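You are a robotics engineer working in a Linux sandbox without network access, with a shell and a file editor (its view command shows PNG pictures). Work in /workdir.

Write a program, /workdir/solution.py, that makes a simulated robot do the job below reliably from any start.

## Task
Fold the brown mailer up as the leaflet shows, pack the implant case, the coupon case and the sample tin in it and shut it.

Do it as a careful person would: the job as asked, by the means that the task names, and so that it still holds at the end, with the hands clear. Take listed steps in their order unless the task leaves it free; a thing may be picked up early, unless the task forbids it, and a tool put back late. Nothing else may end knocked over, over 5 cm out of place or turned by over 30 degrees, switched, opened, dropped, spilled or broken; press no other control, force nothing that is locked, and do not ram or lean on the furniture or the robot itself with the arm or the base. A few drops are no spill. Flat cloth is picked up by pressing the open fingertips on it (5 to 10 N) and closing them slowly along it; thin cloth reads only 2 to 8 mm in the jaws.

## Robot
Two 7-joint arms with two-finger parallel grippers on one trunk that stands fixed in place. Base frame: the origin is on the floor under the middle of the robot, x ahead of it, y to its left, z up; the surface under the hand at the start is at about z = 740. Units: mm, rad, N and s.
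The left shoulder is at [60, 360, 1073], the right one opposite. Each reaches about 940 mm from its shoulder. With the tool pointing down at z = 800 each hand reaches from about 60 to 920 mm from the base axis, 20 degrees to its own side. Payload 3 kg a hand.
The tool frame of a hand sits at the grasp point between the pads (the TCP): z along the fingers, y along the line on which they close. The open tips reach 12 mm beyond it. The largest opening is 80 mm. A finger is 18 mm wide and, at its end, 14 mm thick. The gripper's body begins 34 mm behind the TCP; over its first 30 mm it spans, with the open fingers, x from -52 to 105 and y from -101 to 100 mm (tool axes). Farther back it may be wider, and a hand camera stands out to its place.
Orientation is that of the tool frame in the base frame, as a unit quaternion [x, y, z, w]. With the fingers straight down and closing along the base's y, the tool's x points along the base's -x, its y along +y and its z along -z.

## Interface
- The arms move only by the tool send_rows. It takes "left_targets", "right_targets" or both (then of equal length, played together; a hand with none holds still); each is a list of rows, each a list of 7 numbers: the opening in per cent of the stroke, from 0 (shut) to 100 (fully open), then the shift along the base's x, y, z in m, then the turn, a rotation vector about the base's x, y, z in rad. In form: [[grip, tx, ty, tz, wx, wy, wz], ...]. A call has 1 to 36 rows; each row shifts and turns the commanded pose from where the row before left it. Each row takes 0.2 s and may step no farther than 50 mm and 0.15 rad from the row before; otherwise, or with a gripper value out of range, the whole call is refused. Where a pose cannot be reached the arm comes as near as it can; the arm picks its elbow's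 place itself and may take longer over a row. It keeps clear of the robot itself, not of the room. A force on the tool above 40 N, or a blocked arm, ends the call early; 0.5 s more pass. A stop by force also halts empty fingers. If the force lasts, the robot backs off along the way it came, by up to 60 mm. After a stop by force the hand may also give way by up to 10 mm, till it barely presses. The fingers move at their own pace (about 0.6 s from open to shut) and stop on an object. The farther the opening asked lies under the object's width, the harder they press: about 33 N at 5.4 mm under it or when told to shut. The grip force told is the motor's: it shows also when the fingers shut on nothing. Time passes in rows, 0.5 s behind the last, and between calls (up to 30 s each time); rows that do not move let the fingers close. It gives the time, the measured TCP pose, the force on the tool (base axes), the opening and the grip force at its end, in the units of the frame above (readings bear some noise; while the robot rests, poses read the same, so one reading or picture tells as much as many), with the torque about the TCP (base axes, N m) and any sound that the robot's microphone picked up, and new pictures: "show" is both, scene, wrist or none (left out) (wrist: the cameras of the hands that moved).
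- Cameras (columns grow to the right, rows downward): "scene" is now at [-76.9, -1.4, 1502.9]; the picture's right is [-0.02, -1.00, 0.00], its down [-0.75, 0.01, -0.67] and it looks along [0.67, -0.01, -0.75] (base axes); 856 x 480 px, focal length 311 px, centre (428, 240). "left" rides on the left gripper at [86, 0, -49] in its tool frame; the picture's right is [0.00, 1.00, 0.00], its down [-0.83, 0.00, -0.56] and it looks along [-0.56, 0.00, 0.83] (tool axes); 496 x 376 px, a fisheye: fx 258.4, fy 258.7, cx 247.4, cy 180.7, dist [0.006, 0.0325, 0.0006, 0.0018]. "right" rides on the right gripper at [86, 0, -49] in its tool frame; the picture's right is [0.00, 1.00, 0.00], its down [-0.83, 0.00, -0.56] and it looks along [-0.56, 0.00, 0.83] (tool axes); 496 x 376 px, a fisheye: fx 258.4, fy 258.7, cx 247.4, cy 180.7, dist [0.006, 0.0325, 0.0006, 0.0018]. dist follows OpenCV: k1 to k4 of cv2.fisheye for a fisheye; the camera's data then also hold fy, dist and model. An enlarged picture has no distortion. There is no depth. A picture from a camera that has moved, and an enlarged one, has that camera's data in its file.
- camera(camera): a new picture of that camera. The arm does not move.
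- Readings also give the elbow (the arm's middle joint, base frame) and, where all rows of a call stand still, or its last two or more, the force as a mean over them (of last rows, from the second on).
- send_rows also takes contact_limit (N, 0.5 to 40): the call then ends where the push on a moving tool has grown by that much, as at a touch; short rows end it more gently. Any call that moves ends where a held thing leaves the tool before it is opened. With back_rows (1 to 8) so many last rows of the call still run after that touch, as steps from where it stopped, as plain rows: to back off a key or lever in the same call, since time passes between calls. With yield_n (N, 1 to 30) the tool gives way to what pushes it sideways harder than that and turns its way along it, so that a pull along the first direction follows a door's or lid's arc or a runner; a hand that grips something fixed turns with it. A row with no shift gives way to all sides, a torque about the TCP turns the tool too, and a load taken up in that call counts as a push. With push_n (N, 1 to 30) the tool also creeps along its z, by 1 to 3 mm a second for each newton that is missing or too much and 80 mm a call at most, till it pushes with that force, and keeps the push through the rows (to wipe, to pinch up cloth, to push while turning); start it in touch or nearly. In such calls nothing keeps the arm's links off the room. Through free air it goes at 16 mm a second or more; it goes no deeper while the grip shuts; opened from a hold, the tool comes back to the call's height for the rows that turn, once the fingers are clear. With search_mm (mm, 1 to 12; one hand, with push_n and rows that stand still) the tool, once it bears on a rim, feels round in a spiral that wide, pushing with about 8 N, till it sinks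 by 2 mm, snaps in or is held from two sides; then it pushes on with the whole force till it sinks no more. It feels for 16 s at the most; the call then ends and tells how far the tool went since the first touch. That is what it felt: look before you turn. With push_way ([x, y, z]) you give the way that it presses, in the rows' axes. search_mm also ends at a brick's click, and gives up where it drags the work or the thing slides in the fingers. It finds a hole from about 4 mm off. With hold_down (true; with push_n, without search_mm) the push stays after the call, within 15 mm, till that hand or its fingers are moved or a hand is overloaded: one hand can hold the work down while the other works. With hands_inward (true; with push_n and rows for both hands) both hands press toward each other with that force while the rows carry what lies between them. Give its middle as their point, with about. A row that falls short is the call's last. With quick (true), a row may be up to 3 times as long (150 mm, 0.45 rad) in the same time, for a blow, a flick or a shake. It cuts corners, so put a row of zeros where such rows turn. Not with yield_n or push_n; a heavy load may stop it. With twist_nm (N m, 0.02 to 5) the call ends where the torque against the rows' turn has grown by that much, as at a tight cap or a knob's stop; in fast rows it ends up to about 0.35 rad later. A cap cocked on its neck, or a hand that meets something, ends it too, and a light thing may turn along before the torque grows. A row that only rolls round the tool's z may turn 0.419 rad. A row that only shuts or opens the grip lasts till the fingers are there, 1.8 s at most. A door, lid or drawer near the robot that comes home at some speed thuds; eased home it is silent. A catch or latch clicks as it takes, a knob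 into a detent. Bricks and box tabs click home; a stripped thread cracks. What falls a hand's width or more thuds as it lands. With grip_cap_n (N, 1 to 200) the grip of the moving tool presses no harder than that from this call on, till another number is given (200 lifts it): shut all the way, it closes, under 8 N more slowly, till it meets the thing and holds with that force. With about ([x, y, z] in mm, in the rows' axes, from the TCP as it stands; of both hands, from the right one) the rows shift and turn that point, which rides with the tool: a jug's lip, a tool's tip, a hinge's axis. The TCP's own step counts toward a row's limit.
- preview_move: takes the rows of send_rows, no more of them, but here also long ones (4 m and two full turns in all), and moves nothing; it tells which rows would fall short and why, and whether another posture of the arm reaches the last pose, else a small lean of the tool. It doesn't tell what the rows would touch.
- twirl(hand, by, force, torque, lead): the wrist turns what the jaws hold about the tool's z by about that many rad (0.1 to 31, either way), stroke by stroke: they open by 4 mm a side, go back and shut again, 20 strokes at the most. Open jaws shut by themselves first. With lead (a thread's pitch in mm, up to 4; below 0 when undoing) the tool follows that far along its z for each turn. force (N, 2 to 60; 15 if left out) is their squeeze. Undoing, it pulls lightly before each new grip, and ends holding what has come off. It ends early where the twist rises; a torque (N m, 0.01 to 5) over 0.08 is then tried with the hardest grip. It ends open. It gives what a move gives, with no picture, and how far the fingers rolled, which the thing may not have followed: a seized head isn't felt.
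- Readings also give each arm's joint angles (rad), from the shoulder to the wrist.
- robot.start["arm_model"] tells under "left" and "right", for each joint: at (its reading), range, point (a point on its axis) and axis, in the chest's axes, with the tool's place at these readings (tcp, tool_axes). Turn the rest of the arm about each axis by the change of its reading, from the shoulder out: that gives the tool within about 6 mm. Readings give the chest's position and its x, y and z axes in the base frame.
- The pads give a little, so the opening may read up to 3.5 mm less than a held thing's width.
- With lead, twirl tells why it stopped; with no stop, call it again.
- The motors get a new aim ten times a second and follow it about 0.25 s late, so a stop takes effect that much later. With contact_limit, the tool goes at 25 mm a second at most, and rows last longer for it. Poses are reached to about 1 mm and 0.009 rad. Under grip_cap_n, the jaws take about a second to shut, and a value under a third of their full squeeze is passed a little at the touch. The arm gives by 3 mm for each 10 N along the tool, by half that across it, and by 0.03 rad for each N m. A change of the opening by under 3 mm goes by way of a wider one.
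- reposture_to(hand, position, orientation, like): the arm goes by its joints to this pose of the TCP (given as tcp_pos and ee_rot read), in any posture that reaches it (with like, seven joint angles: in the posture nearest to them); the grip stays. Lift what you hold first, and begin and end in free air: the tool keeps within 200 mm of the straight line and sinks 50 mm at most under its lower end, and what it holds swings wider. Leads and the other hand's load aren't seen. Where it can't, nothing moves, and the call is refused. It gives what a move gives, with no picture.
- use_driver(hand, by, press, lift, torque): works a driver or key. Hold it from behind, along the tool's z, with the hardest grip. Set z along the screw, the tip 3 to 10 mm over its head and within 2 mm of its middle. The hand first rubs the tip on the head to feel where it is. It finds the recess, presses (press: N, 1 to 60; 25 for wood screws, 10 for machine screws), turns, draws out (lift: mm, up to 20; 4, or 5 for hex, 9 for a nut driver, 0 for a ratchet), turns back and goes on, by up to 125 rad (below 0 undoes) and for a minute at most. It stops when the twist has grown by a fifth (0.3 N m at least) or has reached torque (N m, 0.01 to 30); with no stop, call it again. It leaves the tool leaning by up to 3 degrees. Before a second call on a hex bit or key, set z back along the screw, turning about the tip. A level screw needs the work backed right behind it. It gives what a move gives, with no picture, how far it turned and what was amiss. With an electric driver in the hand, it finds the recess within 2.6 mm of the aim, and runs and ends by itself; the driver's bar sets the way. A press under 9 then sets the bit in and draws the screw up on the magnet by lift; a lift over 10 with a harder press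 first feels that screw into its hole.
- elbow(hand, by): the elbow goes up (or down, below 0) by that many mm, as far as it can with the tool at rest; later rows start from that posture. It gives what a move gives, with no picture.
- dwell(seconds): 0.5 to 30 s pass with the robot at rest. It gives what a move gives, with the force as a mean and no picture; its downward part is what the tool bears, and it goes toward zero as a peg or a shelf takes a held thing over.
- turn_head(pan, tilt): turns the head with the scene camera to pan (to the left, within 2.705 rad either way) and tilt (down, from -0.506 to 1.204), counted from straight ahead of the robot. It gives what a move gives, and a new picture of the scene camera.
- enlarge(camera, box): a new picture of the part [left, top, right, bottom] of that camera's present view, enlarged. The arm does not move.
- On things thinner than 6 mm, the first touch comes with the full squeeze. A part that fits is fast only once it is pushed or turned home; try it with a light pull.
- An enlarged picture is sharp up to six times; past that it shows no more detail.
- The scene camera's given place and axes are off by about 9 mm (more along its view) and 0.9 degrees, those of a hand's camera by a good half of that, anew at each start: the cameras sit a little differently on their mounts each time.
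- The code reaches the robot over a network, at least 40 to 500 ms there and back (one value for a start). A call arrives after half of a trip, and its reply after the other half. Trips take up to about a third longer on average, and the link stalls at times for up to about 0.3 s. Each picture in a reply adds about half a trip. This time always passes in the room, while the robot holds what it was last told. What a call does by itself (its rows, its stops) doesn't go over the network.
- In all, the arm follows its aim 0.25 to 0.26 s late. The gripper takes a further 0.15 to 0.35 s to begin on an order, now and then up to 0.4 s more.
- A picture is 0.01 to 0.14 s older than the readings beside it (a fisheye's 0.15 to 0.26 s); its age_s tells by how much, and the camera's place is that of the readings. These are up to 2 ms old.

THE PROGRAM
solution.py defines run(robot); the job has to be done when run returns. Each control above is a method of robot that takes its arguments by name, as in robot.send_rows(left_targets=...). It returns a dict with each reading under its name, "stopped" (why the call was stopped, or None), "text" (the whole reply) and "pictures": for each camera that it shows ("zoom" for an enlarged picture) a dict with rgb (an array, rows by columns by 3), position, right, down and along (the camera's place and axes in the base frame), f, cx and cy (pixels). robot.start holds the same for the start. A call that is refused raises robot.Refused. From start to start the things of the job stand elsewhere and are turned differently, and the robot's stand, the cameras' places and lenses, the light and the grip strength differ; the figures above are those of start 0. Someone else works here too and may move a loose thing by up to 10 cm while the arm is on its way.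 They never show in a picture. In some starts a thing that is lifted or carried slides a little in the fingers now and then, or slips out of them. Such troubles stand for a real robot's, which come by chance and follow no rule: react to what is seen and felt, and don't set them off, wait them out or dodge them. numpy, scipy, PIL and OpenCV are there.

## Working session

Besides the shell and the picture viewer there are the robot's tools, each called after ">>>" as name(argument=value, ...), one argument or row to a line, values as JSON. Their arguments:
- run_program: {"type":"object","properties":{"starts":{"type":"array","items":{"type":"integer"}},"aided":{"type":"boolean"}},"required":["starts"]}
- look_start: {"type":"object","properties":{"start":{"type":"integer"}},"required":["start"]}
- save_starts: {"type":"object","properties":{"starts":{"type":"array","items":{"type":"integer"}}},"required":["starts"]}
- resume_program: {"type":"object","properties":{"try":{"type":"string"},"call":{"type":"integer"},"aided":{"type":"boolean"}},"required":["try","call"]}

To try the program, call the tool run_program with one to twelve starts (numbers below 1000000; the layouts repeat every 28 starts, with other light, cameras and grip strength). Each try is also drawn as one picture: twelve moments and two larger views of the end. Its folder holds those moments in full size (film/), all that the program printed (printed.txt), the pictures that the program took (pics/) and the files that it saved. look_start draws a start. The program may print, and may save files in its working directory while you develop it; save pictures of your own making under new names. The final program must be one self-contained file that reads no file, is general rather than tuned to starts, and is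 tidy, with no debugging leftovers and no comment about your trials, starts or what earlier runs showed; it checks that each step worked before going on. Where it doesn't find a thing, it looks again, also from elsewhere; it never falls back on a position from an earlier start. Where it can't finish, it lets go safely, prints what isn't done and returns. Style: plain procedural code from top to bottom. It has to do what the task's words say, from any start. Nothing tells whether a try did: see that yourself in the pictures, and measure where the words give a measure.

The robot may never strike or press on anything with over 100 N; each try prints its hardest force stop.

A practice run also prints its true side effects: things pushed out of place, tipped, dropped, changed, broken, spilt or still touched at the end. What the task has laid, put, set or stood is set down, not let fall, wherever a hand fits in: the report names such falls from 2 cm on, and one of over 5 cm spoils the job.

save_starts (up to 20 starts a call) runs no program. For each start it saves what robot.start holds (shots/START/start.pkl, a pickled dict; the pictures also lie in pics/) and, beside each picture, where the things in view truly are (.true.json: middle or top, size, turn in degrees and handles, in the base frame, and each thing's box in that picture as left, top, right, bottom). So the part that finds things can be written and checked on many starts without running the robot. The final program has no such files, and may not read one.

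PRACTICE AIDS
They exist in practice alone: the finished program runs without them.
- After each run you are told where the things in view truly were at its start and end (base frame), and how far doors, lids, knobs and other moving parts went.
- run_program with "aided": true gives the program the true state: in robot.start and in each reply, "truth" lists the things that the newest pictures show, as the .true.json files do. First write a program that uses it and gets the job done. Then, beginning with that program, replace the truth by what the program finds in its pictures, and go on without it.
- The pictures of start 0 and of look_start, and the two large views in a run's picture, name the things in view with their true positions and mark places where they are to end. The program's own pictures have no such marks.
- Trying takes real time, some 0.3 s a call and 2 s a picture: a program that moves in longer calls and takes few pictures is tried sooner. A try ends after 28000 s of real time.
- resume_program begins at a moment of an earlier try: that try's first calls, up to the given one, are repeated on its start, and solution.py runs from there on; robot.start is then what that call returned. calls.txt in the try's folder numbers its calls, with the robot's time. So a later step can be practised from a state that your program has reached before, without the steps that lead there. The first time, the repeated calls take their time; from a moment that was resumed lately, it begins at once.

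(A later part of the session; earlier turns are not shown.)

>>> run_program(
  starts=[94,93,88,96,97,122],
  aided=true,
)

```text
start 94: the program ran to its end; ended at 894 s after 426 calls; force stops 0; side effects: none; picture: runs/113_start94/film.png
truly, at the start (base frame, mm): brown mailer middle [368.0, -82.0, 741.0], turned -82.0 degrees; implant case middle [515.0, 245.0, 749.0], turned 65.0 degrees; brown mailer inside top [372.0, -82.0, 743.0], turned -82.0 degrees; coupon case middle [310.0, -315.0, 748.0], turned 10.0 degrees; sample tin middle [475.0, -467.0, 749.0], turned -140.0 degrees; brown mailer tuck flap middle [617.0, -49.0, 741.0], turned to -0.0 degrees (shut 90.0, open 0.0); brown mailer lid middle [537.0, -60.0, 741.0], turned to -0.0 degrees (shut 90.0, open 0.0); brown mailer right inner wall middle [395.0, -283.0, 741.0], turned to -0.0 degrees (shut 90.0, open 0.0); brown mailer left lid wing middle [523.0, 47.0, 741.0], turned to 0.0 degrees (shut 90.0, open 0.0); brown mailer right wall top middle [390.0, -247.0, 741.0], turned to -0.0 degrees (shut 90.0, open 0.0); leaflet middle [791.0, -201.0, 873.0], turned -102.0 degrees; brown mailer back wall middle [454.0, -71.0, 741.0], turned to -0.0 degrees (shut 90.0, open 0.0); brown mailer right lid wing middle [551.0, -166.0, 741.0], turned to 0.0 degrees (shut 90.0, open 0.0); brown mailer left back ear middle [437.0, 41.0, 741.0], turned to 0.0 degrees (shut 90.0, open 0.0); brown mailer right outer wall middle [385.0, -209.0, 741.0], turned to -0.0 degrees (shut 90.0, open 0.0); brown mailer right front ear middle [299.0, -205.0, 741.0], turned to -0.0 degrees (shut 90.0, open 0.0)
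truly, at the end (base frame, mm): brown mailer middle [504.0, 10.0, 741.0], turned -93.0 degrees; brown mailer left wall top middle [509.0, 100.0, 810.0], turned to 93.9 degrees (shut 90.0, open 0.0); brown mailer left front ear middle [481.0, 101.0, 774.0], turned to 89.5 degrees (shut 90.0, open 0.0); brown mailer right wall top middle [499.0, -80.0, 810.0], turned to 94.2 degrees (shut 90.0, open 0.0); brown mailer left outer wall middle [509.0, 103.0, 776.0], turned to 89.6 degrees (shut 90.0, open 0.0); brown mailer left lid wing middle [511.0, 92.0, 785.0], turned to 89.1 degrees (shut 90.0, open 0.0); brown mailer left inner wall middle [508.0, 96.0, 776.0], turned to 85.5 degrees (shut 90.0, open 0.0); brown mailer right outer wall middle [499.0, -84.0, 776.0], turned to 89.6 degrees (shut 90.0, open 0.0); brown mailer right front ear middle [471.0, -79.0, 774.0], turned to 89.5 degrees (shut 90.0, open 0.0); brown mailer right inner wall middle [499.0, -76.0, 776.0], turned to 85.2 degrees (shut 90.0, open 0.0); brown mailer right lid wing middle [503.0, -66.0, 786.0], turned to 103.2 degrees (shut 90.0, open 0.0); brown mailer lid middle [506.0, 10.0, 811.0], turned to 90.7 degrees (shut 90.0, open 0.0); leaflet middle [791.0, -201.0, 873.0], turned -102.0 degrees; brown mailer tuck flap middle [456.0, 12.0, 779.0], turned to 88.9 degrees (shut 90.0, open 0.0); brown mailer front wall middle [453.0, 12.0, 776.0], turned to 91.1 degrees (shut 90.0, open 0.0)
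truly, parts that move: brown mailer tuck flap turns from 90 (shut) to 0 (open) degrees: -0 at the start, -0 to 114 on the way, 88.9 at the end; brown mailer lid turns from 90 (shut) to 0 (open) degrees: -0 at the start, -102.2 to 90.8 on the way, 90.7 at the end; brown mailer right inner wall turns from 90 (shut) to 0 (open) degrees: -0 at the start, -0 to 108.6 on the way, 85.2 at the end; brown mailer left lid wing turns from 90 (shut) to 0 (open) degrees: 0 at the start, -1.7 to 107.8 on the way, 89.1 at the end; brown mailer right wall top turns from 90 (shut) to 0 (open) degrees: -0 at the start, -0.4 to 98.3 on the way, 94.2 at the end; brown mailer back wall turns from 90 (shut) to 0 (open) degrees: -0 at the start, -2.3 to 136.7 on the way, 89.2 at the end; brown mailer right lid wing turns from 90 (shut) to 0 (open) degrees: 0 at the start, 0 to 172 on the way, 103.2 at the end; brown mailer left back ear turns from 90 (shut) to 0 (open) degrees: 0 at the start, -1.7 to 142.2 on the way, 89.4 at the end
The mailer is folded, packed and shut.

start 93: the program ran to its end; ended at 952 s after 430 calls; force stops 0; side effects: none; picture: runs/113_start93/film.png
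truly, at the start (base frame, mm): brown mailer middle [425.0, 162.0, 741.0], turned -115.0 degrees; implant case middle [338.0, 436.0, 749.0], turned 158.0 degrees; brown mailer inside top [429.0, 160.0, 743.0], turned -115.0 degrees; coupon case middle [438.0, -238.0, 748.0], turned 98.0 degrees; sample tin middle [481.0, -112.0, 749.0], turned -26.0 degrees; brown mailer left wall top middle [495.0, 312.0, 741.0], turned to -0.0 degrees (shut 90.0, open 0.0); brown mailer left inner wall middle [511.0, 346.0, 741.0], turned to -0.0 degrees (shut 90.0, open 0.0); brown mailer left outer wall middle [479.0, 278.0, 741.0], turned to -0.0 degrees (shut 90.0, open 0.0); brown mailer left back ear middle [549.0, 228.0, 741.0], turned to 0.0 degrees (shut 90.0, open 0.0); brown mailer left front ear middle [396.0, 300.0, 741.0], turned to -0.0 degrees (shut 90.0, open 0.0); brown mailer left lid wing middle [624.0, 188.0, 741.0], turned to 0.0 degrees (shut 90.0, open 0.0); brown mailer back wall middle [503.0, 126.0, 741.0], turned to -0.0 degrees (shut 90.0, open 0.0); brown mailer front wall middle [347.0, 198.0, 741.0], turned to 0.0 degrees (shut 90.0, open 0.0); brown mailer lid middle [579.0, 90.0, 741.0], turned to -0.0 degrees (shut 90.0, open 0.0); brown mailer right lid wing middle [533.0, -7.0, 741.0], turned to 0.0 degrees (shut 90.0, open 0.0); brown mailer tuck flap middle [653.0, 56.0, 741.0], turned to -0.0 degrees (shut 90.0, open 0.0)
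truly, at the end (base frame, mm): brown mailer middle [505.0, 2.0, 741.0], turned -94.0 degrees; brown mailer left wall top middle [511.0, 92.0, 810.0], turned to 93.3 degrees (shut 90.0, open 0.0); brown mailer right wall top middle [499.0, -88.0, 810.0], turned to 94.4 degrees (shut 90.0, open 0.0); brown mailer left front ear middle [483.0, 94.0, 774.0], turned to 89.5 degrees (shut 90.0, open 0.0); brown mailer left outer wall middle [511.0, 95.0, 776.0], turned to 89.6 degrees (shut 90.0, open 0.0); brown mailer right outer wall middle [499.0, -92.0, 776.0], turned to 89.6 degrees (shut 90.0, open 0.0); brown mailer right front ear middle [471.0, -86.0, 774.0], turned to 89.5 degrees (shut 90.0, open 0.0); brown mailer left lid wing middle [513.0, 84.0, 786.0], turned to 89.1 degrees (shut 90.0, open 0.0); brown mailer left inner wall middle [510.0, 88.0, 776.0], turned to 86.1 degrees (shut 90.0, open 0.0); brown mailer right inner wall middle [499.0, -84.0, 776.0], turned to 85.0 degrees (shut 90.0, open 0.0); brown mailer right lid wing middle [503.0, -74.0, 787.0], turned to 103.2 degrees (shut 90.0, open 0.0); brown mailer lid middle [508.0, 2.0, 811.0], turned to 90.1 degrees (shut 90.0, open 0.0)
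truly, parts that move: brown mailer left wall top turns from 90 (shut) to 0 (open) degrees: -0 at the start, -0.5 to 98.5 on the way, 93.3 at the end; brown mailer left inner wall turns from 90 (shut) to 0 (open) degrees: -0 at the start, -0 to 112.2 on the way, 86.1 at the end; brown mailer left outer wall turns from 90 (shut) to 0 (open) degrees: -0 at the start, -1.5 to 90.4 on the way, 89.6 at the end; brown mailer left back ear turns from 90 (shut) to 0 (open) degrees: 0 at the start, -2.6 to 140.9 on the way, 89.4 at the end; brown mailer left front ear turns from 90 (shut) to 0 (open) degrees: -0 at the start, -34.5 to 172 on the way, 89.5 at the end; brown mailer left lid wing turns from 90 (shut) to 0 (open) degrees: 0 at the start, -1.8 to 105.5 on the way, 89.1 at the end; brown mailer back wall turns from 90 (shut) to 0 (open) degrees: -0 at the start, -2.7 to 137.8 on the way, 88.7 at the end; brown mailer front wall turns from 90 (shut) to 0 (open) degrees: 0 at the start, -6.2 to 150.9 on the way, 91.1 at the end
The mailer is folded, packed and shut.

start 88: the program ran to its end; ended at 224 s after 126 calls; force stops 0; side effects: none; picture: runs/113_start88/film.png
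truly, at the start (base frame, mm): brown mailer middle [414.0, 40.0, 741.0], turned -64.0 degrees; implant case middle [417.0, 318.0, 749.0], turned -158.0 degrees; brown mailer inside top [418.0, 41.0, 743.0], turned -64.0 degrees; coupon case middle [356.0, -284.0, 748.0], turned 89.0 degrees; sample tin middle [401.0, -400.0, 749.0], turned -127.0 degrees; brown mailer lid middle [568.0, 114.0, 741.0], turned to -0.0 degrees (shut 90.0, open 0.0); brown mailer tuck flap middle [640.0, 149.0, 741.0], turned to -0.0 degrees (shut 90.0, open 0.0); brown mailer back wall middle [492.0, 77.0, 741.0], turned to -0.0 degrees (shut 90.0, open 0.0); brown mailer right lid wing middle [614.0, 17.0, 741.0], turned to 0.0 degrees (shut 90.0, open 0.0); brown mailer left lid wing middle [520.0, 210.0, 741.0], turned to 0.0 degrees (shut 90.0, open 0.0); brown mailer right inner wall middle [502.0, -143.0, 741.0], turned to -0.0 degrees (shut 90.0, open 0.0); brown mailer right back ear middle [539.0, -25.0, 741.0], turned to 0.0 degrees (shut 90.0, open 0.0); brown mailer left back ear middle [441.0, 178.0, 741.0], turned to 0.0 degrees (shut 90.0, open 0.0); leaflet middle [827.0, 6.0, 873.0], turned -96.0 degrees; brown mailer right wall top middle [486.0, -110.0, 741.0], turned to -0.0 degrees (shut 90.0, open 0.0); brown mailer right front ear middle [387.0, -98.0, 741.0], turned to -0.0 degrees (shut 90.0, open 0.0)
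truly, at the end (base frame, mm): brown mailer middle [338.0, -5.0, 742.0], turned -85.0 degrees; implant case middle [412.0, 435.0, 749.0], turned 180.0 degrees; brown mailer inside top [342.0, -5.0, 743.0], turned -85.0 degrees; coupon case middle [513.0, -344.0, 748.0], turned 0.0 degrees; sample tin middle [401.0, -400.0, 749.0], turned -127.0 degrees; brown mailer right inner wall middle [357.0, -207.0, 743.0], turned to 0.1 degrees (shut 90.0, open 0.0); brown mailer left inner wall middle [320.0, 197.0, 742.0], turned to -0.0 degrees (shut 90.0, open 0.0); brown mailer right wall top middle [354.0, -170.0, 742.0], turned to 0.1 degrees (shut 90.0, open 0.0); brown mailer left wall top middle [323.0, 160.0, 742.0], turned to -0.1 degrees (shut 90.0, open 0.0); brown mailer right outer wall middle [350.0, -133.0, 742.0], turned to 0.5 degrees (shut 90.0, open 0.0); brown mailer left back ear middle [412.0, 115.0, 742.0], turned to 0.6 degrees (shut 90.0, open 0.0); brown mailer left lid wing middle [497.0, 118.0, 742.0], turned to 0.0 degrees (shut 90.0, open 0.0); brown mailer right back ear middle [433.0, -109.0, 742.0], turned to 0.2 degrees (shut 90.0, open 0.0); brown mailer left outer wall middle [326.0, 122.0, 742.0], turned to 0.1 degrees (shut 90.0, open 0.0); brown mailer right lid wing middle [517.0, -96.0, 742.0], turned to 0.2 degrees (shut 90.0, open 0.0); brown mailer right front ear middle [265.0, -125.0, 742.0], turned to 1.3 degrees (shut 90.0, open 0.0)
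truly, parts that move: brown mailer lid turns from 90 (shut) to 0 (open) degrees: -0 at the start, -0 to -0 on the way, -0 at the end; brown mailer tuck flap turns from 90 (shut) to 0 (open) degrees: -0 at the start, -0 to -0 on the way, -0 at the end; brown mailer back wall turns from 90 (shut) to 0 (open) degrees: -0 at the start, -0 to -0 on the way, 0 at the end; brown mailer right lid wing turns from 90 (shut) to 0 (open) degrees: 0 at the start, 0 to 0.2 on the way, 0.2 at the end; brown mailer left lid wing turns from 90 (shut) to 0 (open) degrees: 0 at the start, 0 to 0 on the way, 0 at the end; brown mailer right inner wall turns from 90 (shut) to 0 (open) degrees: -0 at the start, -0 to 0.1 on the way, 0.1 at the end; brown mailer right back ear turns from 90 (shut) to 0 (open) degrees: 0 at the start, 0 to 0.2 on the way, 0.2 at the end; brown mailer left back ear turns from 90 (shut) to 0 (open) degrees: 0 at the start, 0 to 0.6 on the way, 0.6 at the end
Trying to slide the blank to the table's edge: a pose was out of reach.
Trying to slide the blank to the table's edge: a pose was out of reach.
Trying to slide the blank to the table's edge: a pose was out of reach.
Not done: I could not slide the blank to the table's edge (a pose was out of reach), nor do the steps after it.

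start 96: the program ran to its end; ended at 1028 s after 476 calls; force stops 0; side effects: none; picture: runs/113_start96/film.png
truly, at the start (base frame, mm): brown mailer middle [435.0, 159.0, 741.0], turned -117.0 degrees; implant case middle [548.0, 456.0, 749.0], turned -128.0 degrees; brown mailer inside top [438.0, 157.0, 743.0], turned -117.0 degrees; coupon case middle [471.0, -252.0, 748.0], turned 87.0 degrees; sample tin middle [374.0, -111.0, 749.0], turned 126.0 degrees; brown mailer left wall top middle [510.0, 307.0, 741.0], turned to -0.0 degrees (shut 90.0, open 0.0); brown mailer left inner wall middle [526.0, 340.0, 741.0], turned to -0.0 degrees (shut 90.0, open 0.0); brown mailer left front ear middle [410.0, 297.0, 741.0], turned to -0.0 degrees (shut 90.0, open 0.0); brown mailer left outer wall middle [492.0, 273.0, 741.0], turned to -0.0 degrees (shut 90.0, open 0.0); brown mailer left back ear middle [561.0, 221.0, 741.0], turned to 0.0 degrees (shut 90.0, open 0.0); brown mailer front wall middle [358.0, 197.0, 741.0], turned to 0.0 degrees (shut 90.0, open 0.0); brown mailer back wall middle [512.0, 120.0, 741.0], turned to -0.0 degrees (shut 90.0, open 0.0); brown mailer left lid wing middle [635.0, 178.0, 741.0], turned to 0.0 degrees (shut 90.0, open 0.0); brown mailer right lid wing middle [538.0, -14.0, 741.0], turned to 0.0 degrees (shut 90.0, open 0.0); brown mailer right back ear middle [459.0, 20.0, 741.0], turned to 0.0 degrees (shut 90.0, open 0.0); brown mailer lid middle [587.0, 82.0, 741.0], turned to -0.0 degrees (shut 90.0, open 0.0)
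truly, at the end (base frame, mm): brown mailer middle [502.0, 6.0, 741.0], turned -93.0 degrees; brown mailer left wall top middle [506.0, 97.0, 810.0], turned to 94.2 degrees (shut 90.0, open 0.0); brown mailer right wall top middle [498.0, -84.0, 810.0], turned to 94.5 degrees (shut 90.0, open 0.0); brown mailer left front ear middle [478.0, 98.0, 774.0], turned to 89.5 degrees (shut 90.0, open 0.0); brown mailer left outer wall middle [506.0, 100.0, 776.0], turned to 89.6 degrees (shut 90.0, open 0.0); brown mailer left lid wing middle [509.0, 89.0, 787.0], turned to 89.1 degrees (shut 90.0, open 0.0); brown mailer left inner wall middle [506.0, 93.0, 776.0], turned to 85.2 degrees (shut 90.0, open 0.0); brown mailer right outer wall middle [498.0, -87.0, 776.0], turned to 89.6 degrees (shut 90.0, open 0.0); brown mailer right front ear middle [470.0, -82.0, 774.0], turned to 89.5 degrees (shut 90.0, open 0.0); brown mailer right inner wall middle [498.0, -80.0, 776.0], turned to 84.9 degrees (shut 90.0, open 0.0); brown mailer right lid wing middle [502.0, -70.0, 787.0], turned to 103.2 degrees (shut 90.0, open 0.0); brown mailer lid middle [505.0, 6.0, 812.0], turned to 89.7 degrees (shut 90.0, open 0.0); brown mailer tuck flap middle [455.0, 9.0, 782.0], turned to 89.9 degrees (shut 90.0, open 0.0)
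truly, parts that move: brown mailer left wall top turns from 90 (shut) to 0 (open) degrees: -0 at the start, -0.4 to 98.2 on the way, 94.2 at the end; brown mailer left inner wall turns from 90 (shut) to 0 (open) degrees: -0 at the start, -0 to 109.7 on the way, 85.2 at the end; brown mailer left front ear turns from 90 (shut) to 0 (open) degrees: -0 at the start, -34.5 to 172 on the way, 89.5 at the end; brown mailer left outer wall turns from 90 (shut) to 0 (open) degrees: -0 at the start, -0.8 to 90.3 on the way, 89.6 at the end; brown mailer left back ear turns from 90 (shut) to 0 (open) degrees: 0 at the start, -3.4 to 141 on the way, 89.4 at the end; brown mailer front wall turns from 90 (shut) to 0 (open) degrees: 0 at the start, -5.4 to 150.9 on the way, 91.1 at the end; brown mailer back wall turns from 90 (shut) to 0 (open) degrees: -0 at the start, -2.1 to 138.6 on the way, 88.6 at the end; brown mailer left lid wing turns from 90 (shut) to 0 (open) degrees: 0 at the start, -1.3 to 104.7 on the way, 89.1 at the end
Trying to slide the blank to the table's edge: a move was stopped (stopped in row 9 (right hand): the held thing left the tool; the commanded pose is now the measured one).
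The mailer is folded, packed and shut.

start 97: the program ran to its end; ended at 888 s after 415 calls; force stops 0; side effects: none; picture: runs/113_start97/film.png
truly, at the start (base frame, mm): brown mailer middle [507.0, 42.0, 741.0], turned -115.0 degrees; implant case middle [521.0, 401.0, 749.0], turned -108.0 degrees; brown mailer inside top [511.0, 41.0, 743.0], turned -115.0 degrees; coupon case middle [467.0, -265.0, 748.0], turned -75.0 degrees; sample tin middle [633.0, -331.0, 749.0], turned -96.0 degrees; brown mailer left inner wall middle [592.0, 226.0, 741.0], turned to -0.0 degrees (shut 90.0, open 0.0); brown mailer left wall top middle [577.0, 193.0, 741.0], turned to -0.0 degrees (shut 90.0, open 0.0); brown mailer left outer wall middle [561.0, 158.0, 741.0], turned to -0.0 degrees (shut 90.0, open 0.0); brown mailer left back ear middle [631.0, 109.0, 741.0], turned to 0.0 degrees (shut 90.0, open 0.0); brown mailer right inner wall middle [422.0, -142.0, 741.0], turned to -0.0 degrees (shut 90.0, open 0.0); brown mailer right back ear middle [536.0, -95.0, 741.0], turned to 0.0 degrees (shut 90.0, open 0.0); brown mailer right wall top middle [437.0, -108.0, 741.0], turned to -0.0 degrees (shut 90.0, open 0.0); brown mailer right outer wall middle [453.0, -74.0, 741.0], turned to -0.0 degrees (shut 90.0, open 0.0); brown mailer right lid wing middle [616.0, -126.0, 741.0], turned to 0.0 degrees (shut 90.0, open 0.0); brown mailer left lid wing middle [706.0, 68.0, 741.0], turned to 0.0 degrees (shut 90.0, open 0.0); brown mailer left front ear middle [478.0, 180.0, 741.0], turned to -0.0 degrees (shut 90.0, open 0.0)
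truly, at the end (base frame, mm): brown mailer middle [505.0, 6.0, 741.0], turned -93.0 degrees; brown mailer left wall top middle [510.0, 96.0, 810.0], turned to 93.7 degrees (shut 90.0, open 0.0); brown mailer right wall top middle [499.0, -84.0, 810.0], turned to 94.7 degrees (shut 90.0, open 0.0); brown mailer left front ear middle [482.0, 97.0, 774.0], turned to 89.5 degrees (shut 90.0, open 0.0); brown mailer left outer wall middle [510.0, 99.0, 776.0], turned to 89.6 degrees (shut 90.0, open 0.0); brown mailer left lid wing middle [512.0, 88.0, 786.0], turned to 89.1 degrees (shut 90.0, open 0.0); brown mailer left inner wall middle [510.0, 92.0, 776.0], turned to 85.6 degrees (shut 90.0, open 0.0); brown mailer right outer wall middle [499.0, -88.0, 776.0], turned to 89.6 degrees (shut 90.0, open 0.0); brown mailer right front ear middle [471.0, -83.0, 774.0], turned to 89.5 degrees (shut 90.0, open 0.0); brown mailer right inner wall middle [499.0, -81.0, 776.0], turned to 84.7 degrees (shut 90.0, open 0.0); brown mailer right lid wing middle [502.0, -71.0, 786.0], turned to 103.2 degrees (shut 90.0, open 0.0); brown mailer lid middle [506.0, 5.0, 811.0], turned to 89.6 degrees (shut 90.0, open 0.0); brown mailer tuck flap middle [457.0, 8.0, 780.0], turned to 90.1 degrees (shut 90.0, open 0.0)
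truly, parts that move: brown mailer left inner wall turns from 90 (shut) to 0 (open) degrees: -0 at the start, -0 to 108.8 on the way, 85.6 at the end; brown mailer left wall top turns from 90 (shut) to 0 (open) degrees: -0 at the start, -0.5 to 99 on the way, 93.7 at the end; brown mailer left outer wall turns from 90 (shut) to 0 (open) degrees: -0 at the start, -0.9 to 90.3 on the way, 89.6 at the end; brown mailer left back ear turns from 90 (shut) to 0 (open) degrees: 0 at the start, -1.6 to 141.3 on the way, 89.5 at the end; brown mailer right inner wall turns from 90 (shut) to 0 (open) degrees: -0 at the start, -0 to 103.7 on the way, 84.7 at the end; brown mailer right back ear turns from 90 (shut) to 0 (open) degrees: 0 at the start, -2.2 to 142.1 on the way, 89.5 at the end; brown mailer right wall top turns from 90 (shut) to 0 (open) degrees: -0 at the start, -0.5 to 98.5 on the way, 94.7 at the end; brown mailer right outer wall turns from 90 (shut) to 0 (open) degrees: -0 at the start, -2.2 to 90.3 on the way, 89.6 at the end
The mailer is folded, packed and shut.

start 122: the program ran to its end; ended at 230 s after 117 calls; force stops 0; side effects: none; picture: runs/113_start122/film.png
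truly, at the start (base frame, mm): brown mailer middle [368.0, -82.0, 741.0], turned -82.0 degrees; implant case middle [515.0, 245.0, 749.0], turned 65.0 degrees; brown mailer inside top [372.0, -82.0, 743.0], turned -82.0 degrees; coupon case middle [310.0, -315.0, 748.0], turned 10.0 degrees; sample tin middle [475.0, -467.0, 749.0], turned -140.0 degrees; brown mailer left lid wing middle [523.0, 47.0, 741.0], turned to 0.0 degrees (shut 90.0, open 0.0); brown mailer left back ear middle [437.0, 41.0, 741.0], turned to 0.0 degrees (shut 90.0, open 0.0); brown mailer right inner wall middle [395.0, -283.0, 741.0], turned to -0.0 degrees (shut 90.0, open 0.0); brown mailer lid middle [537.0, -60.0, 741.0], turned to -0.0 degrees (shut 90.0, open 0.0); brown mailer right wall top middle [390.0, -247.0, 741.0], turned to -0.0 degrees (shut 90.0, open 0.0); brown mailer back wall middle [454.0, -71.0, 741.0], turned to -0.0 degrees (shut 90.0, open 0.0); brown mailer tuck flap middle [617.0, -49.0, 741.0], turned to -0.0 degrees (shut 90.0, open 0.0); brown mailer right outer wall middle [385.0, -209.0, 741.0], turned to -0.0 degrees (shut 90.0, open 0.0); brown mailer left outer wall middle [352.0, 45.0, 741.0], turned to -0.0 degrees (shut 90.0, open 0.0); brown mailer right back ear middle [467.0, -183.0, 741.0], turned to 0.0 degrees (shut 90.0, open 0.0); brown mailer left wall top middle [347.0, 82.0, 741.0], turned to -0.0 degrees (shut 90.0, open 0.0)
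truly, at the end (base frame, mm): brown mailer middle [315.0, -9.0, 747.0], turned -90.0 degrees; implant case middle [506.0, 360.0, 749.0], turned -1.0 degrees; brown mailer inside top [319.0, -9.0, 748.0], turned -90.0 degrees; coupon case middle [508.0, -345.0, 748.0], turned -1.0 degrees; sample tin middle [475.0, -467.0, 749.0], turned -140.0 degrees; brown mailer right inner wall middle [316.0, -212.0, 748.0], turned to 0.1 degrees (shut 90.0, open 0.0); brown mailer left inner wall middle [314.0, 194.0, 747.0], turned to -0.0 degrees (shut 90.0, open 0.0); brown mailer right wall top middle [315.0, -175.0, 747.0], turned to 1.2 degrees (shut 90.0, open 0.0); brown mailer left wall top middle [314.0, 157.0, 747.0], turned to 0.0 degrees (shut 90.0, open 0.0); brown mailer right lid wing middle [483.0, -116.0, 754.0], turned to 0.3 degrees (shut 90.0, open 0.0); brown mailer right back ear middle [399.0, -121.0, 742.0], turned to 0.3 degrees (shut 90.0, open 0.0); brown mailer right outer wall middle [315.0, -137.0, 747.0], turned to -0.0 degrees (shut 90.0, open 0.0); brown mailer left lid wing middle [482.0, 99.0, 754.0], turned to -0.0 degrees (shut 90.0, open 0.0); brown mailer left back ear middle [399.0, 104.0, 742.0], turned to 0.5 degrees (shut 90.0, open 0.0); brown mailer left outer wall middle [314.0, 119.0, 747.0], turned to 0.0 degrees (shut 90.0, open 0.0); brown mailer right front ear middle [231.0, -122.0, 755.0], turned to 0.9 degrees (shut 90.0, open 0.0)
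truly, parts that move: brown mailer left lid wing turns from 90 (shut) to 0 (open) degrees: 0 at the start, 0 to 0 on the way, -0 at the end; brown mailer left back ear turns from 90 (shut) to 0 (open) degrees: 0 at the start, 0 to 0.6 on the way, 0.5 at the end; brown mailer right inner wall turns from 90 (shut) to 0 (open) degrees: -0 at the start, -0 to 0.1 on the way, 0.1 at the end; brown mailer lid turns from 90 (shut) to 0 (open) degrees: -0 at the start, -1.6 to 43.7 on the way, 14.9 at the end; brown mailer right wall top turns from 90 (shut) to 0 (open) degrees: -0 at the start, -0 to 1.4 on the way, 1.2 at the end; brown mailer back wall turns from 90 (shut) to 0 (open) degrees: -0 at the start, -3.1 to 28.3 on the way, 5.6 at the end; brown mailer tuck flap turns from 90 (shut) to 0 (open) degrees: -0 at the start, -0 to 7.3 on the way, 1 at the end; brown mailer right outer wall turns from 90 (shut) to 0 (open) degrees: -0 at the start, -0.2 to 0.4 on the way, -0 at the end
Trying to fold the front wall: a pose was out of reach.
Trying to fold the front wall: a pose was out of reach.
Trying to fold the front wall: a pose was out of reach.
Not done: I could not fold the front wall (a pose was out of reach), nor do the steps after it.
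```

```bash
cd /workdir; W=250 ./lg 113_start88 2 | sed -n '/push_blank/,$p' | grep -v item | head -48; grep -E '^#(5[5-9]|6[0-9]|7[0-9]|8[0-9]) ' runs/113_start88/joints.txt | grep push
```

```text
#53 push_blank:1118 |l [-154.1 75.2 9.9] F[-0.1 0.9 -0.2] w0 |r [154. -75.1 8.9] F[-0.2 -0.6 -0.3] w0
#54 <genexpr>:1119 |l [-153.7 75.1 1.8] F[-0.5 -0.6 -0.3] w0 |r [155.1 -74.8 1.6] F[-0.4 -0.7 -0.3] w0
#55 <genexpr>:1119 |l [-153.8 74.9 1.9] F[1. 0.9 -0.5] w0 |r [154.9 -74.9 1.7] F[-1. -0.7 -0.5] w0
#56 <genexpr>:1119 |l [-153.8 74.9 1.9] F[0.2 -0.5 0.1] w0 |r [155. -74.9 1.6] F[-0. 0.4 0.2] w0
#57 <genexpr>:1119 |l [-147.8 68.9 0.7] F[-0.3 0.5 -0.7] w0 |r [149. -68.6 1.6] F[0.6 0.5 0.6] w0
#58 <genexpr>:1119 |l [-147.9 69.1 0.8] F[0.2 -0.3 0.4] w0 |r [149. -68.5 1. ] F[-0.2 -0.1 0.5] w0
#59 push_blank:1126 |l [-135.3 55.4 1.4] F[0.4 0.3 -0.9] w0 |r [137.8 -125. 2. ] F[0.4 0.1 -1.1] w0
#60 push_blank:1126 |l [-136.6 60.9 1.3] F[-0.3 -0.3 0.3] w0 |r [149.3 -95. 0.6] F[0.3 0.5 -0.8] w0 > ["stopped in row 10 (left hand): the force on the tool changed by as much as was asked; the commanded pose now lies on the row's line, as far along 
#61 push_blank:1134 |l [-146.7 69.3 12.7] F[0.3 0.2 -1.2] w0 |r [153.6 -68.5 12.4] F[-0.4 0.1 0.4] w0
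#62 push_blank:1137 |l [-146.9 69.2 12.6] F[-0.4 0.4 -0.7] w0 |r [153.3 21.1 30.7] F[-0.6 -0.2 -0.3] w0
 share 0.85/433 at 372 10 -75 err u-2.1 v0.2 yaw-0.9 
#73 push_blank:1118 |l [-153.9 75.3 8.1] F[-0.5 -0.5 -0.3] w0 |r [153.9 -74.5 10.1] F[0.2 -0.8 -0.7] w0
#74 <genexpr>:1119 |l [-155. 75.5 1.3] F[-0.3 0.5 -0.1] w0 |r [154.2 -74.4 3. ] F[-0.7 0.9 0.1] w0
#75 <genexpr>:1119 |l [-154.9 75.4 1.5] F[-0.7 -0.4 -0.2] w0 |r [154. -74.6 2. ] F[0.5 0.8 0.2] w0
#76 <genexpr>:1119 |l [-154.8 75.6 2.6] F[-0.3 -0.3 -0.5] w0 |r [154.2 -74.3 1.1] F[0.3 -0.2 0.1] w0
#77 <genexpr>:1119 |l [-148.4 69.2 1.8] F[-0.6 0.3 0.3] w0 |r [148.2 -67.8 1.1] F[-0.4 0.1 0.4] w0
#78 <genexpr>:1119 |l [-148.5 69.3 1.8] F[0.3 0.2 -0.6] w0 |r [148.4 -67.8 1.1] F[0.1 -0. 0.8] w0
#79 push_blank:1126 |l [-135.4 59.6 0.5] F[0.3 -0.2 0.4] w0 |r [141.4 -115.3 0.5] F[0.4 -0. 0.9] w0
#80 push_blank:1126 |l [-139. 63.8 0.7] F[-1. 1.2 -0.1] w0 |r [148.8 -90.2 0.3] F[1.2 -0.1 1. ] w0 > ["stopped in row 8 (left hand): the force on the tool changed by as much as was asked; the commanded pose now lies on the row's line, as far along as
#81 push_blank:1134 |l [-149.6 69.5 12.1] F[0.6 0.5 -0.7] w0 |r [150.2 -68.6 12.3] F[-0.3 0.1 -0.7] w0
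#82 push_blank:1137 |l [-149.6 69.6 12.1] F[0.3 0.3 -0.8] w0 |r [149.4 22.1 31. ] F[0.4 -0.4 -0.3] w0
 share 0.86/421 at 339 -7 -84 err u-2.3 v-0.4 yaw-0.8 
#93 push_blank:1118 |l [-155.3 77.1 41. ] F[-0. -0.2 -0.1] w0 |r [153.9 -75.2 58. ] F[0.5 0. 0.1] w0 > ['right : row 8 (row 8: joint 4 at its end (1 is at the shoulder); short by 16 mm and 0 rad)']
 !! a pose was out of reach
 !! TROUBLE a pose was out of reach
 share 0.85/427 at 339 -7 -84 err u-2.3 v-0.4 yaw-0.8 
 share 0.85/427 at 339 -7 -84 err u-2.4 v-0.5 yaw-0.8 
#105 push_blank:1118 |l [-154.5 74.8 47.3] F[0.1 -0. -0.1] w0 |r [154.3 -75.1 55.4] F[-1.2 0.3 0.3] w0 > ['right : row 25 (row 25: joint 4 at its end (1 is at the shoulder); short by 6 mm and 0 rad)']
#106 push_blank:1118 |l [-154.4 74. 40.9] F[0.1 -0.7 0. ] w0 |r [154.5 -75.1 55.4] F[-0.8 -0. 0.1] w0 > ["right : row 1 (row 1: the arm would meet the robot's body; short by 8 mm and 0 rad)"]
 !! a pose was out of reach
 !! TROUBLE a pose was out of reach
 share 0.85/428 at 339 -7 -84 err u-2.3 v-0.4 yaw-0.8 
 share 0.85/427 at 339 -7 -84 err u-2.3 v-0.4 yaw-0.8 
#118 push_blank:1118 |l [-154.3 75.8 48.6] F[-0.1 0.3 -0.9] w0 |r [155.1 -74.8 54.1] F[-0.6 0.6 -0.7] w0 > ["right : row 25 (row 25: the arm would meet the robot's body; short by 6 mm and 0 rad)"]
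#119 push_blank:1118 |l [-154.5 74.4 44. ] F[0.1 -0. -0.7] w0 |r [154.6 -75. 54.1] F[-0.4 -0.8 -0.7] w0 > ["right : row 1 (row 1: the arm would meet the robot's body; short by 7 mm and 0 rad)"]
 !! a pose was out of reach
 !! TROUBLE a pose was out of reach
 share 0.85/423 at 339 -7 -84 err u-2.3 v-0.5 yaw-0.8 
 !! a pose was out of reach
#59 push_blank room 152 L [142, -38, -130, 147, -79, 28, 10] R [72, 24, -23, 152, 59, 11, -116]
#60 push_blank room 150 L [143, -39, -129, 147, -79, 30, 5] R [72, 23, -20, 155, 65, 8, -115]
#61 push_blank room 163 L [141, -37, -127, 148, -76, 30, 2] R [74, 20, -24, 157, 59, 9, -111]
#62 push_blank room 121 L [141, -37, -127, 148, -76, 30, 2] R [76, 24, -35, 146, 45, 19, -104]
#71 push_blank room 417 L [73, -28, -46, 153, -26, 50, -28] R [32, -32, -39, 155, -24, 53, 12]
#72 push_blank room 230 L [73, -28, -46, 153, -26, 50, -28] R [93, -51, -59, 158, -48, 64, -33]
#73 push_blank room 132 L [64, 24, -25, 151, 53, 13, -86] R [142, -36, -125, 154, -84, 29, -11]
#79 push_blank room 114 L [63, 25, -21, 150, 52, 11, -90] R [144, -37, -126, 157, -92, 29, 7]
#80 push_blank room 111 L [64, 25, -20, 150, 50, 10, -92] R [144, -36, -125, 160, -94, 30, 14]
#81 push_blank room 119 L [66, 23, -23, 151, 47, 12, -90] R [141, -34, -122, 161, -92, 28, 12]
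#82 push_blank room 119 L [66, 23, -23, 151, 47, 12, -90] R [137, -36, -119, 152, -76, 32, -8]
```

```bash
cd /workdir; W=270 ./lg 113_start122 3 | head -40; tail -42 runs/113_start122/joints.txt | head -34
```

```text
== step 3 start the back crease call 72 real 81
 share 0.86/415 at 320 -10 -90 err u0.8 v-0.9 yaw-0.2 
#76 start_back_wall:1166 |l [-24.5 251. 19.5] F[-0.1 -0.6 0.3] w79.9 |r [-22.9 -59.9 22.1] F[-0.6 0.3 0.2] w79.8
#77 start_back_wall:1167 |l [-24.3 250.8 19.8] F[0.2 -0.2 0.6] w79.9 |r [-24.5 -58.8 9.2] F[0.4 -0.2 3.5] w79.7
#78 start_back_wall:1168 |l [-25.1 235.6 20.8] F[-0.3 3.2 0.8] w80 |r [-24.7 -59.6 9. ] F[0.4 -2.7 1.9] w79.9
#79 start_back_wall:1169 |l [-24.6 234.3 20.3] F[0.1 0.4 0.9] w79.9 |r [-25.8 -56.4 4. ] F[-0.9 0. 3.4] w79.4
#80 start_back_wall:1170 |l [-24.6 234.3 20.4] F[0.1 1. 0.5] w79.9 |r [-26. -56.3 2.8] F[4.5 -0.8 20.9] w79.4
#81 start_back_wall:1178 |l [-25.8 110.2 180.4] F[0.9 1.3 1. ] w80 |r [-26.4 -56.6 2.9] F[4.6 -1.4 20.7] w79.5 > ['left : row 17 (row 17: the arm would meet the other arm; short by 6 mm and 0.017 rad)']
#82 start_back_wall:1180 |l [-23.5 218.5 195.8] F[0.2 0.8 0.3] w80 |r [-26.5 -56.6 2.9] F[3.7 -1.1 19.6] w79.5
 share 0.88/302 at 314 -8 -90 err u0.2 v-0.5 yaw0.1 B=5/6
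== step 4 fold the front wall call 85 real 105
#90 pin_flap:1193 |l [-408. 114.6 247.9] F[0.1 0.6 -0.6] w80 |r [152.4 0.4 8.5] F[0.7 0.1 -0.3] w59.4
#91 pin_flap:1194 |l [-408.1 114.6 248. ] F[-0.8 -0.8 0.1] w80 |r [152.6 0.7 6.1] F[0.8 0.6 2.1] w59.7
#92 pin_flap:1194 |l [-408.1 114.3 248. ] F[-0.9 -0.3 0.6] w80 |r [152.6 0.8 5.6] F[-0.4 -3.5 24.3] w59.7
 share 0.82/373 at 314 -8 -90 err u0.9 v-0.5 yaw0.1 B=6/6 Lid=15/14
#95 fold_front_wall:1208 |l [48.8 -88.9 3.8] F[1. 0.3 -0.5] w80 |r [152.3 0.8 5.6] F[0.4 -3.9 25.3] w59.7 > ["left : row 13 (row 13: the arm would meet the robot's body; short by 8 mm and 0 rad)"]
 !! a pose was out of reach
 !! TROUBLE a pose was out of reach
 share 0.83/372 at 315 -8 -90 err u0.9 v-0.7 yaw0.1 B=6/7 Lid=15/14
#101 fold_front_wall:1208 |l [50. -86.2 2.2] F[0.5 -0.3 -0.8] w80 |r [152.3 0.8 5.6] F[-0.1 -3.3 24.8] w59.7 > ["left : row 35 (row 35: the arm would meet the robot's body; short by 6 mm and 0 rad)"]
#102 fold_front_wall:1208 |l [49.7 -85.4 1.4] F[0.1 -0.3 0.4] w80 |r [152.3 0.8 5.6] F[0.6 -2.9 23.6] w59.7 > ["left : row 1 (row 1: the arm would meet the robot's body; short by 7 mm and 0 rad)"]
 !! a pose was out of reach
 !! TROUBLE a pose was out of reach
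 share 0.84/372 at 315 -8 -90 err u0.9 v0.2 yaw0.1 B=6/7 Lid=15/14
#108 fold_front_wall:1208 |l [50. -86.3 2.6] F[1.1 -0.2 -0.4] w80 |r [152.2 0.7 5.6] F[0.4 -1.4 27.8] w59.7 > ["left : row 35 (row 35: the arm would meet the robot's body; short by 6 mm and 0 rad)"]
#109 fold_front_wall:1208 |l [50.1 -86.3 2.7] F[1.1 -0.4 -0.7] w80 |r [152.2 0.8 5.6] F[0.3 -1.1 23.6] w59.7 > ["left : row 1 (row 1: the arm would meet the robot's body; short by 7 mm and 0 rad)"]
 !! a pose was out of reach
 !! TROUBLE a pose was out of reach
 share 0.83/370 at 315 -8 -90 err u0.9 v0.3 yaw0.1 B=6/7 Lid=15/14
 !! a pose was out of reach
#69 let_go room 357 L [32, -32, -39, 155, -24, 54, 12] R [-68, -21, 121, 160, 65, 20, -98]
#70 rise room 332 L [32, -32, -38, 155, -24, 54, 12] R [-14, -48, 54, 160, 43, 61, -84]
#71 rest room 576 L [32, -32, -38, 155, -24, 54, 12] R [31, -32, -38, 155, -24, 53, 12]
#74 start_back_wall room 292 L [-5, 30, 43, 99, -14, 69, -47] R [31, -32, -38, 155, -24, 53, 12]
#75 start_back_wall room 149 L [-5, 30, 43, 99, -14, 69, -47] R [-50, 34, 117, 149, -56, 57, 16]
#76 start_back_wall room 142 L [3, 49, 32, 100, -24, 50, -44] R [5, 33, 52, 145, -89, 37, 43]
#77 start_back_wall room 139 L [3, 49, 32, 100, -24, 50, -44] R [6, 36, 50, 143, -91, 38, 45]
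#78 start_back_wall room 128 L [3, 47, 33, 104, -24, 48, -43] R [6, 36, 50, 143, -91, 38, 45]
#79 start_back_wall room 100 L [3, 47, 33, 104, -24, 48, -43] R [-4, 43, 53, 141, -74, 34, 21]
#80 start_back_wall room 100 L [3, 47, 33, 104, -24, 48, -43] R [-3, 43, 52, 141, -75, 33, 23]
#81 start_back_wall room 42 L [-8, 8, 51, 135, -9, 41, -41] R [-3, 43, 52, 141, -75, 33, 23]
#82 start_back_wall room 116 L [-5, 21, 43, 116, -19, 50, -41] R [-3, 43, 52, 141, -75, 33, 23]
#83 rise room 130 L [-8, 19, 47, 115, -16, 54, -43] R [-3, 43, 52, 141, -75, 33, 23]
#84 rest room 285 L [31, -32, -38, 155, -24, 53, 12] R [-3, 43, 52, 141, -75, 33, 23]
#86 let_go room 284 L [31, -31, -38, 155, -24, 53, 12] R [-4, 43, 52, 141, -74, 33, 21]
#87 let_go room 278 L [31, -31, -38, 155, -24, 53, 12] R [-6, 41, 55, 142, -71, 34, 19]
#88 rise room 225 L [31, -31, -38, 155, -24, 53, 12] R [-47, 39, 109, 145, -43, 59, 3]
#89 pin_flap room 432 L [31, -31, -38, 155, -24, 53, 12] R [32, -40, -1, 173, 29, 39, -80]
#90 pin_flap room 420 L [31, -31, -38, 155, -24, 53, 12] R [34, 17, 6, 156, 114, 16, -162]
#91 pin_flap room 422 L [31, -31, -38, 155, -24, 53, 12] R [34, 17, 6, 156, 114, 16, -163]
#92 pin_flap room 422 L [31, -31, -38, 155, -24, 53, 12] R [34, 17, 6, 156, 115, 16, -164]
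#94 fold_front_wall room 167 L [104, -42, -40, 167, -61, 52, 20] R [34, 17, 6, 156, 115, 16, -164]
#95 fold_front_wall room 84 L [112, 35, -44, 144, -60, -4, 45] R [34, 17, 6, 156, 115, 16, -164]
#96 let_go room 82 L [111, 31, -43, 145, -60, -2, 43] R [34, 17, 6, 156, 115, 16, -164]
#97 rise room 65 L [110, -16, -38, 150, -48, 40, 17] R [34, 17, 6, 156, 115, 16, -164]
#98 rest room 423 L [31, -32, -38, 155, -24, 53, 12] R [34, 17, 6, 156, 115, 16, -164]
#100 fold_front_wall room 166 L [102, -41, -38, 167, -61, 50, 19] R [34, 17, 6, 156, 115, 16, -164]
#101 fold_front_wall room 81 L [111, 35, -44, 143, -65, -4, 50] R [34, 17, 6, 156, 115, 16, -164]
#102 fold_front_wall room 80 L [111, 36, -44, 142, -65, -5, 50] R [34, 17, 6, 156, 115, 16, -164]
#103 let_go room 79 L [110, 32, -43, 144, -65, -2, 48] R [34, 17, 6, 156, 115, 16, -164]
#104 rise room 68 L [106, -16, -34, 151, -47, 39, 17] R [34, 17, 6, 156, 115, 16, -164]
#105 rest room 424 L [31, -32, -38, 155, -24, 53, 12] R [34, 17, 6, 156, 115, 16, -164]
#107 fold_front_wall room 166 L [103, -42, -39, 167, -61, 51, 20] R [34, 17, 6, 156, 115, 16, -164]
#108 fold_front_wall room 80 L [111, 35, -44, 143, -63, -4, 48] R [34, 17, 6, 156, 115, 16, -164]
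```

```bash
cd /workdir; for d in runs/111_* runs/113_*; do echo "$d $(sed -n '/^== step 3/,/^== step 4/p' $d/log.txt | grep share | sed -e 's/.* at //' | tr '\n' '|')"; sed -n '/^== step 3/,/^== step 4/p' $d/log.txt | grep -E 'start_back_wall:11(6[5-9])' | sed -n '2,3p' | sed -e 's/.*|l/   |l/' -e 's/  */ /g' -e 's/w[0-9.]*//g' | tr '\n' ' '; echo; done | cut -c1-260
```

```text
runs/111_start84 471 47 -91 err u0.4 v0.6 yaw-0.3  |473 48 -91 err u-0.0 v1.2 yaw-0.1  B=21/21|

runs/111_start85 323 -8 -90 err u0.5 v1.3 yaw0.9  |323 -8 -90 err u0.6 v0.9 yaw0.1  B=20/20|

runs/111_start86 373 -3 -90 err u0.6 v0.0 yaw0.0  |373 -4 -90 err u0.4 v-0.2 yaw-0.1  B=20/19|

runs/111_start87 421 24 -90 err u-1.4 v-0.3 yaw-0.6  |421 24 -90 err u-1.6 v-0.0 yaw-0.0  B=20/19|

runs/111_start88 321 -11 -90 err u-2.0 v0.4 yaw-0.1  |321 -11 -90 err u-1.8 v0.1 yaw-0.9  B=19/19|

runs/111_start89 371 -2 -90 err u-0.1 v-0.4 yaw0.0  |371 -2 -90 err u-0.1 v-0.5 yaw0.1  B=19/18|

runs/111_start90 371 -3 -89 err u-0.2 v1.0 yaw0.3  |371 -3 -89 err u0.2 v1.0 yaw0.3  B=20/19|

runs/111_start91 423 20 -91 err u-2.1 v0.9 yaw-1.0  |423 20 -91 err u-2.0 v0.8 yaw-1.0  B=20/19|

runs/111_start92 373 -1 -90 err u0.2 v-0.8 yaw0.1  |368 -1 -90 err u0.0 v-1.1 yaw0.1  B=11/12|

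runs/111_start93 321 -9 -90 err u-0.2 v0.4 yaw-0.2  |321 -9 -90 err u-0.6 v-0.3 yaw-0.0  B=20/19|

runs/111_start94 

runs/111_start95 424 23 -89 err u1.0 v0.3 yaw-0.2  |423 23 -89 err u0.3 v-0.2 yaw-0.2  B=20/19|

runs/113_start122 320 -10 -90 err u0.8 v-0.9 yaw-0.2  |314 -8 -90 err u0.2 v-0.5 yaw0.1  B=5/6|
 |l [-25. 250.8 228.2] F[-0.4 0.4 -0.5]  |r [-24.9 -59.6 228.2] F[-0.3 0.8 -0.2]   |l [-24.5 251. 19.5] F[-0.1 -0.6 0.3]  |r [-22.9 -59.9 22.1] F[-0.6 0.3 0.2]  
runs/113_start88 

runs/113_start93 321 -9 -90 err u0.7 v0.1 yaw-0.1  |320 -9 -90 err u0.5 v0.1 yaw-0.1  B=19/18|
 |l [-25. 250.6 227.8] F[ 0.5 0.7 -0.2]  |r [-25.2 -59.5 228.1] F[ 0.3 -0.3 0.1]   |l [-24.4 250.3 19.7] F[-0.2 -1. -0.7]  |r [-25.8 -58.7 26.3] F[-0.1 -0.2 -0.3]  
runs/113_start94 320 -11 -90 err u-1.0 v0.2 yaw0.2  |319 -10 -90 err u-0.4 v0.4 yaw0.3  B=19/18|
 |l [-24.6 250.6 227.8] F[-0.2 0.6 -0.3]  |r [-24.5 -59.4 228.1] F[ 0.2 -0.8 -0.7]   |l [-24.7 250.7 21. ] F[0. 0. 0.5]  |r [-24.6 -59.7 25.8] F[-0.1 -1. -0.1]  
runs/113_start96 371 1 -89 err u0.2 v-0.2 yaw0.4  |371 0 -89 err u0.4 v-0.2 yaw0.2  B=20/19|
 |l [-24.8 250.9 227.9] F[0.4 0.2 0.1]  |r [-24.8 -59.1 228.5] F[ 0.3 -0.5 0. ]   |l [-25.7 251.5 21. ] F[ 0.2 -0.7 -0.1]  |r [-26.6 -57. 25.6] F[-0. -0.8 1.4]  
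runs/113_start97 421 24 -90 err u-0.1 v0.7 yaw-0.5  |422 23 -90 err u-0.5 v-0.1 yaw0.2  B=20/19|
 |l [-24.8 250.8 228.1] F[ 0.7 -0.4 0.4]  |r [-25.1 -59.1 228.1] F[-0.3 0.4 -0.7]   |l [-24.4 249.8 20.1] F[ 0.4 0.6 -0.2]  |r [-26.1 -58.9 25.4] F[0.9 0.4 0.9]  
```

```bash
cd /workdir; ls runs/113_start122/film | head -20; sed -n '76,84p' runs/113_start122/calls.txt
```

```text
00_0s.png
01_16s.png
02_29s.png
03_49s.png
04_68s.png
05_89s.png
06_106s.png
07_131s.png
08_153s.png
09_183s.png
10_206s.png
11_230s.png
76 133.8 s send_rows
77 135.7 s send_rows
78 137.8 s send_rows
79 139.5 s send_rows
80 141.2 s send_rows
81 145.2 s send_rows
82 148.6 s send_rows
83 149.9 s send_rows
84 153.2 s reposture_to
```

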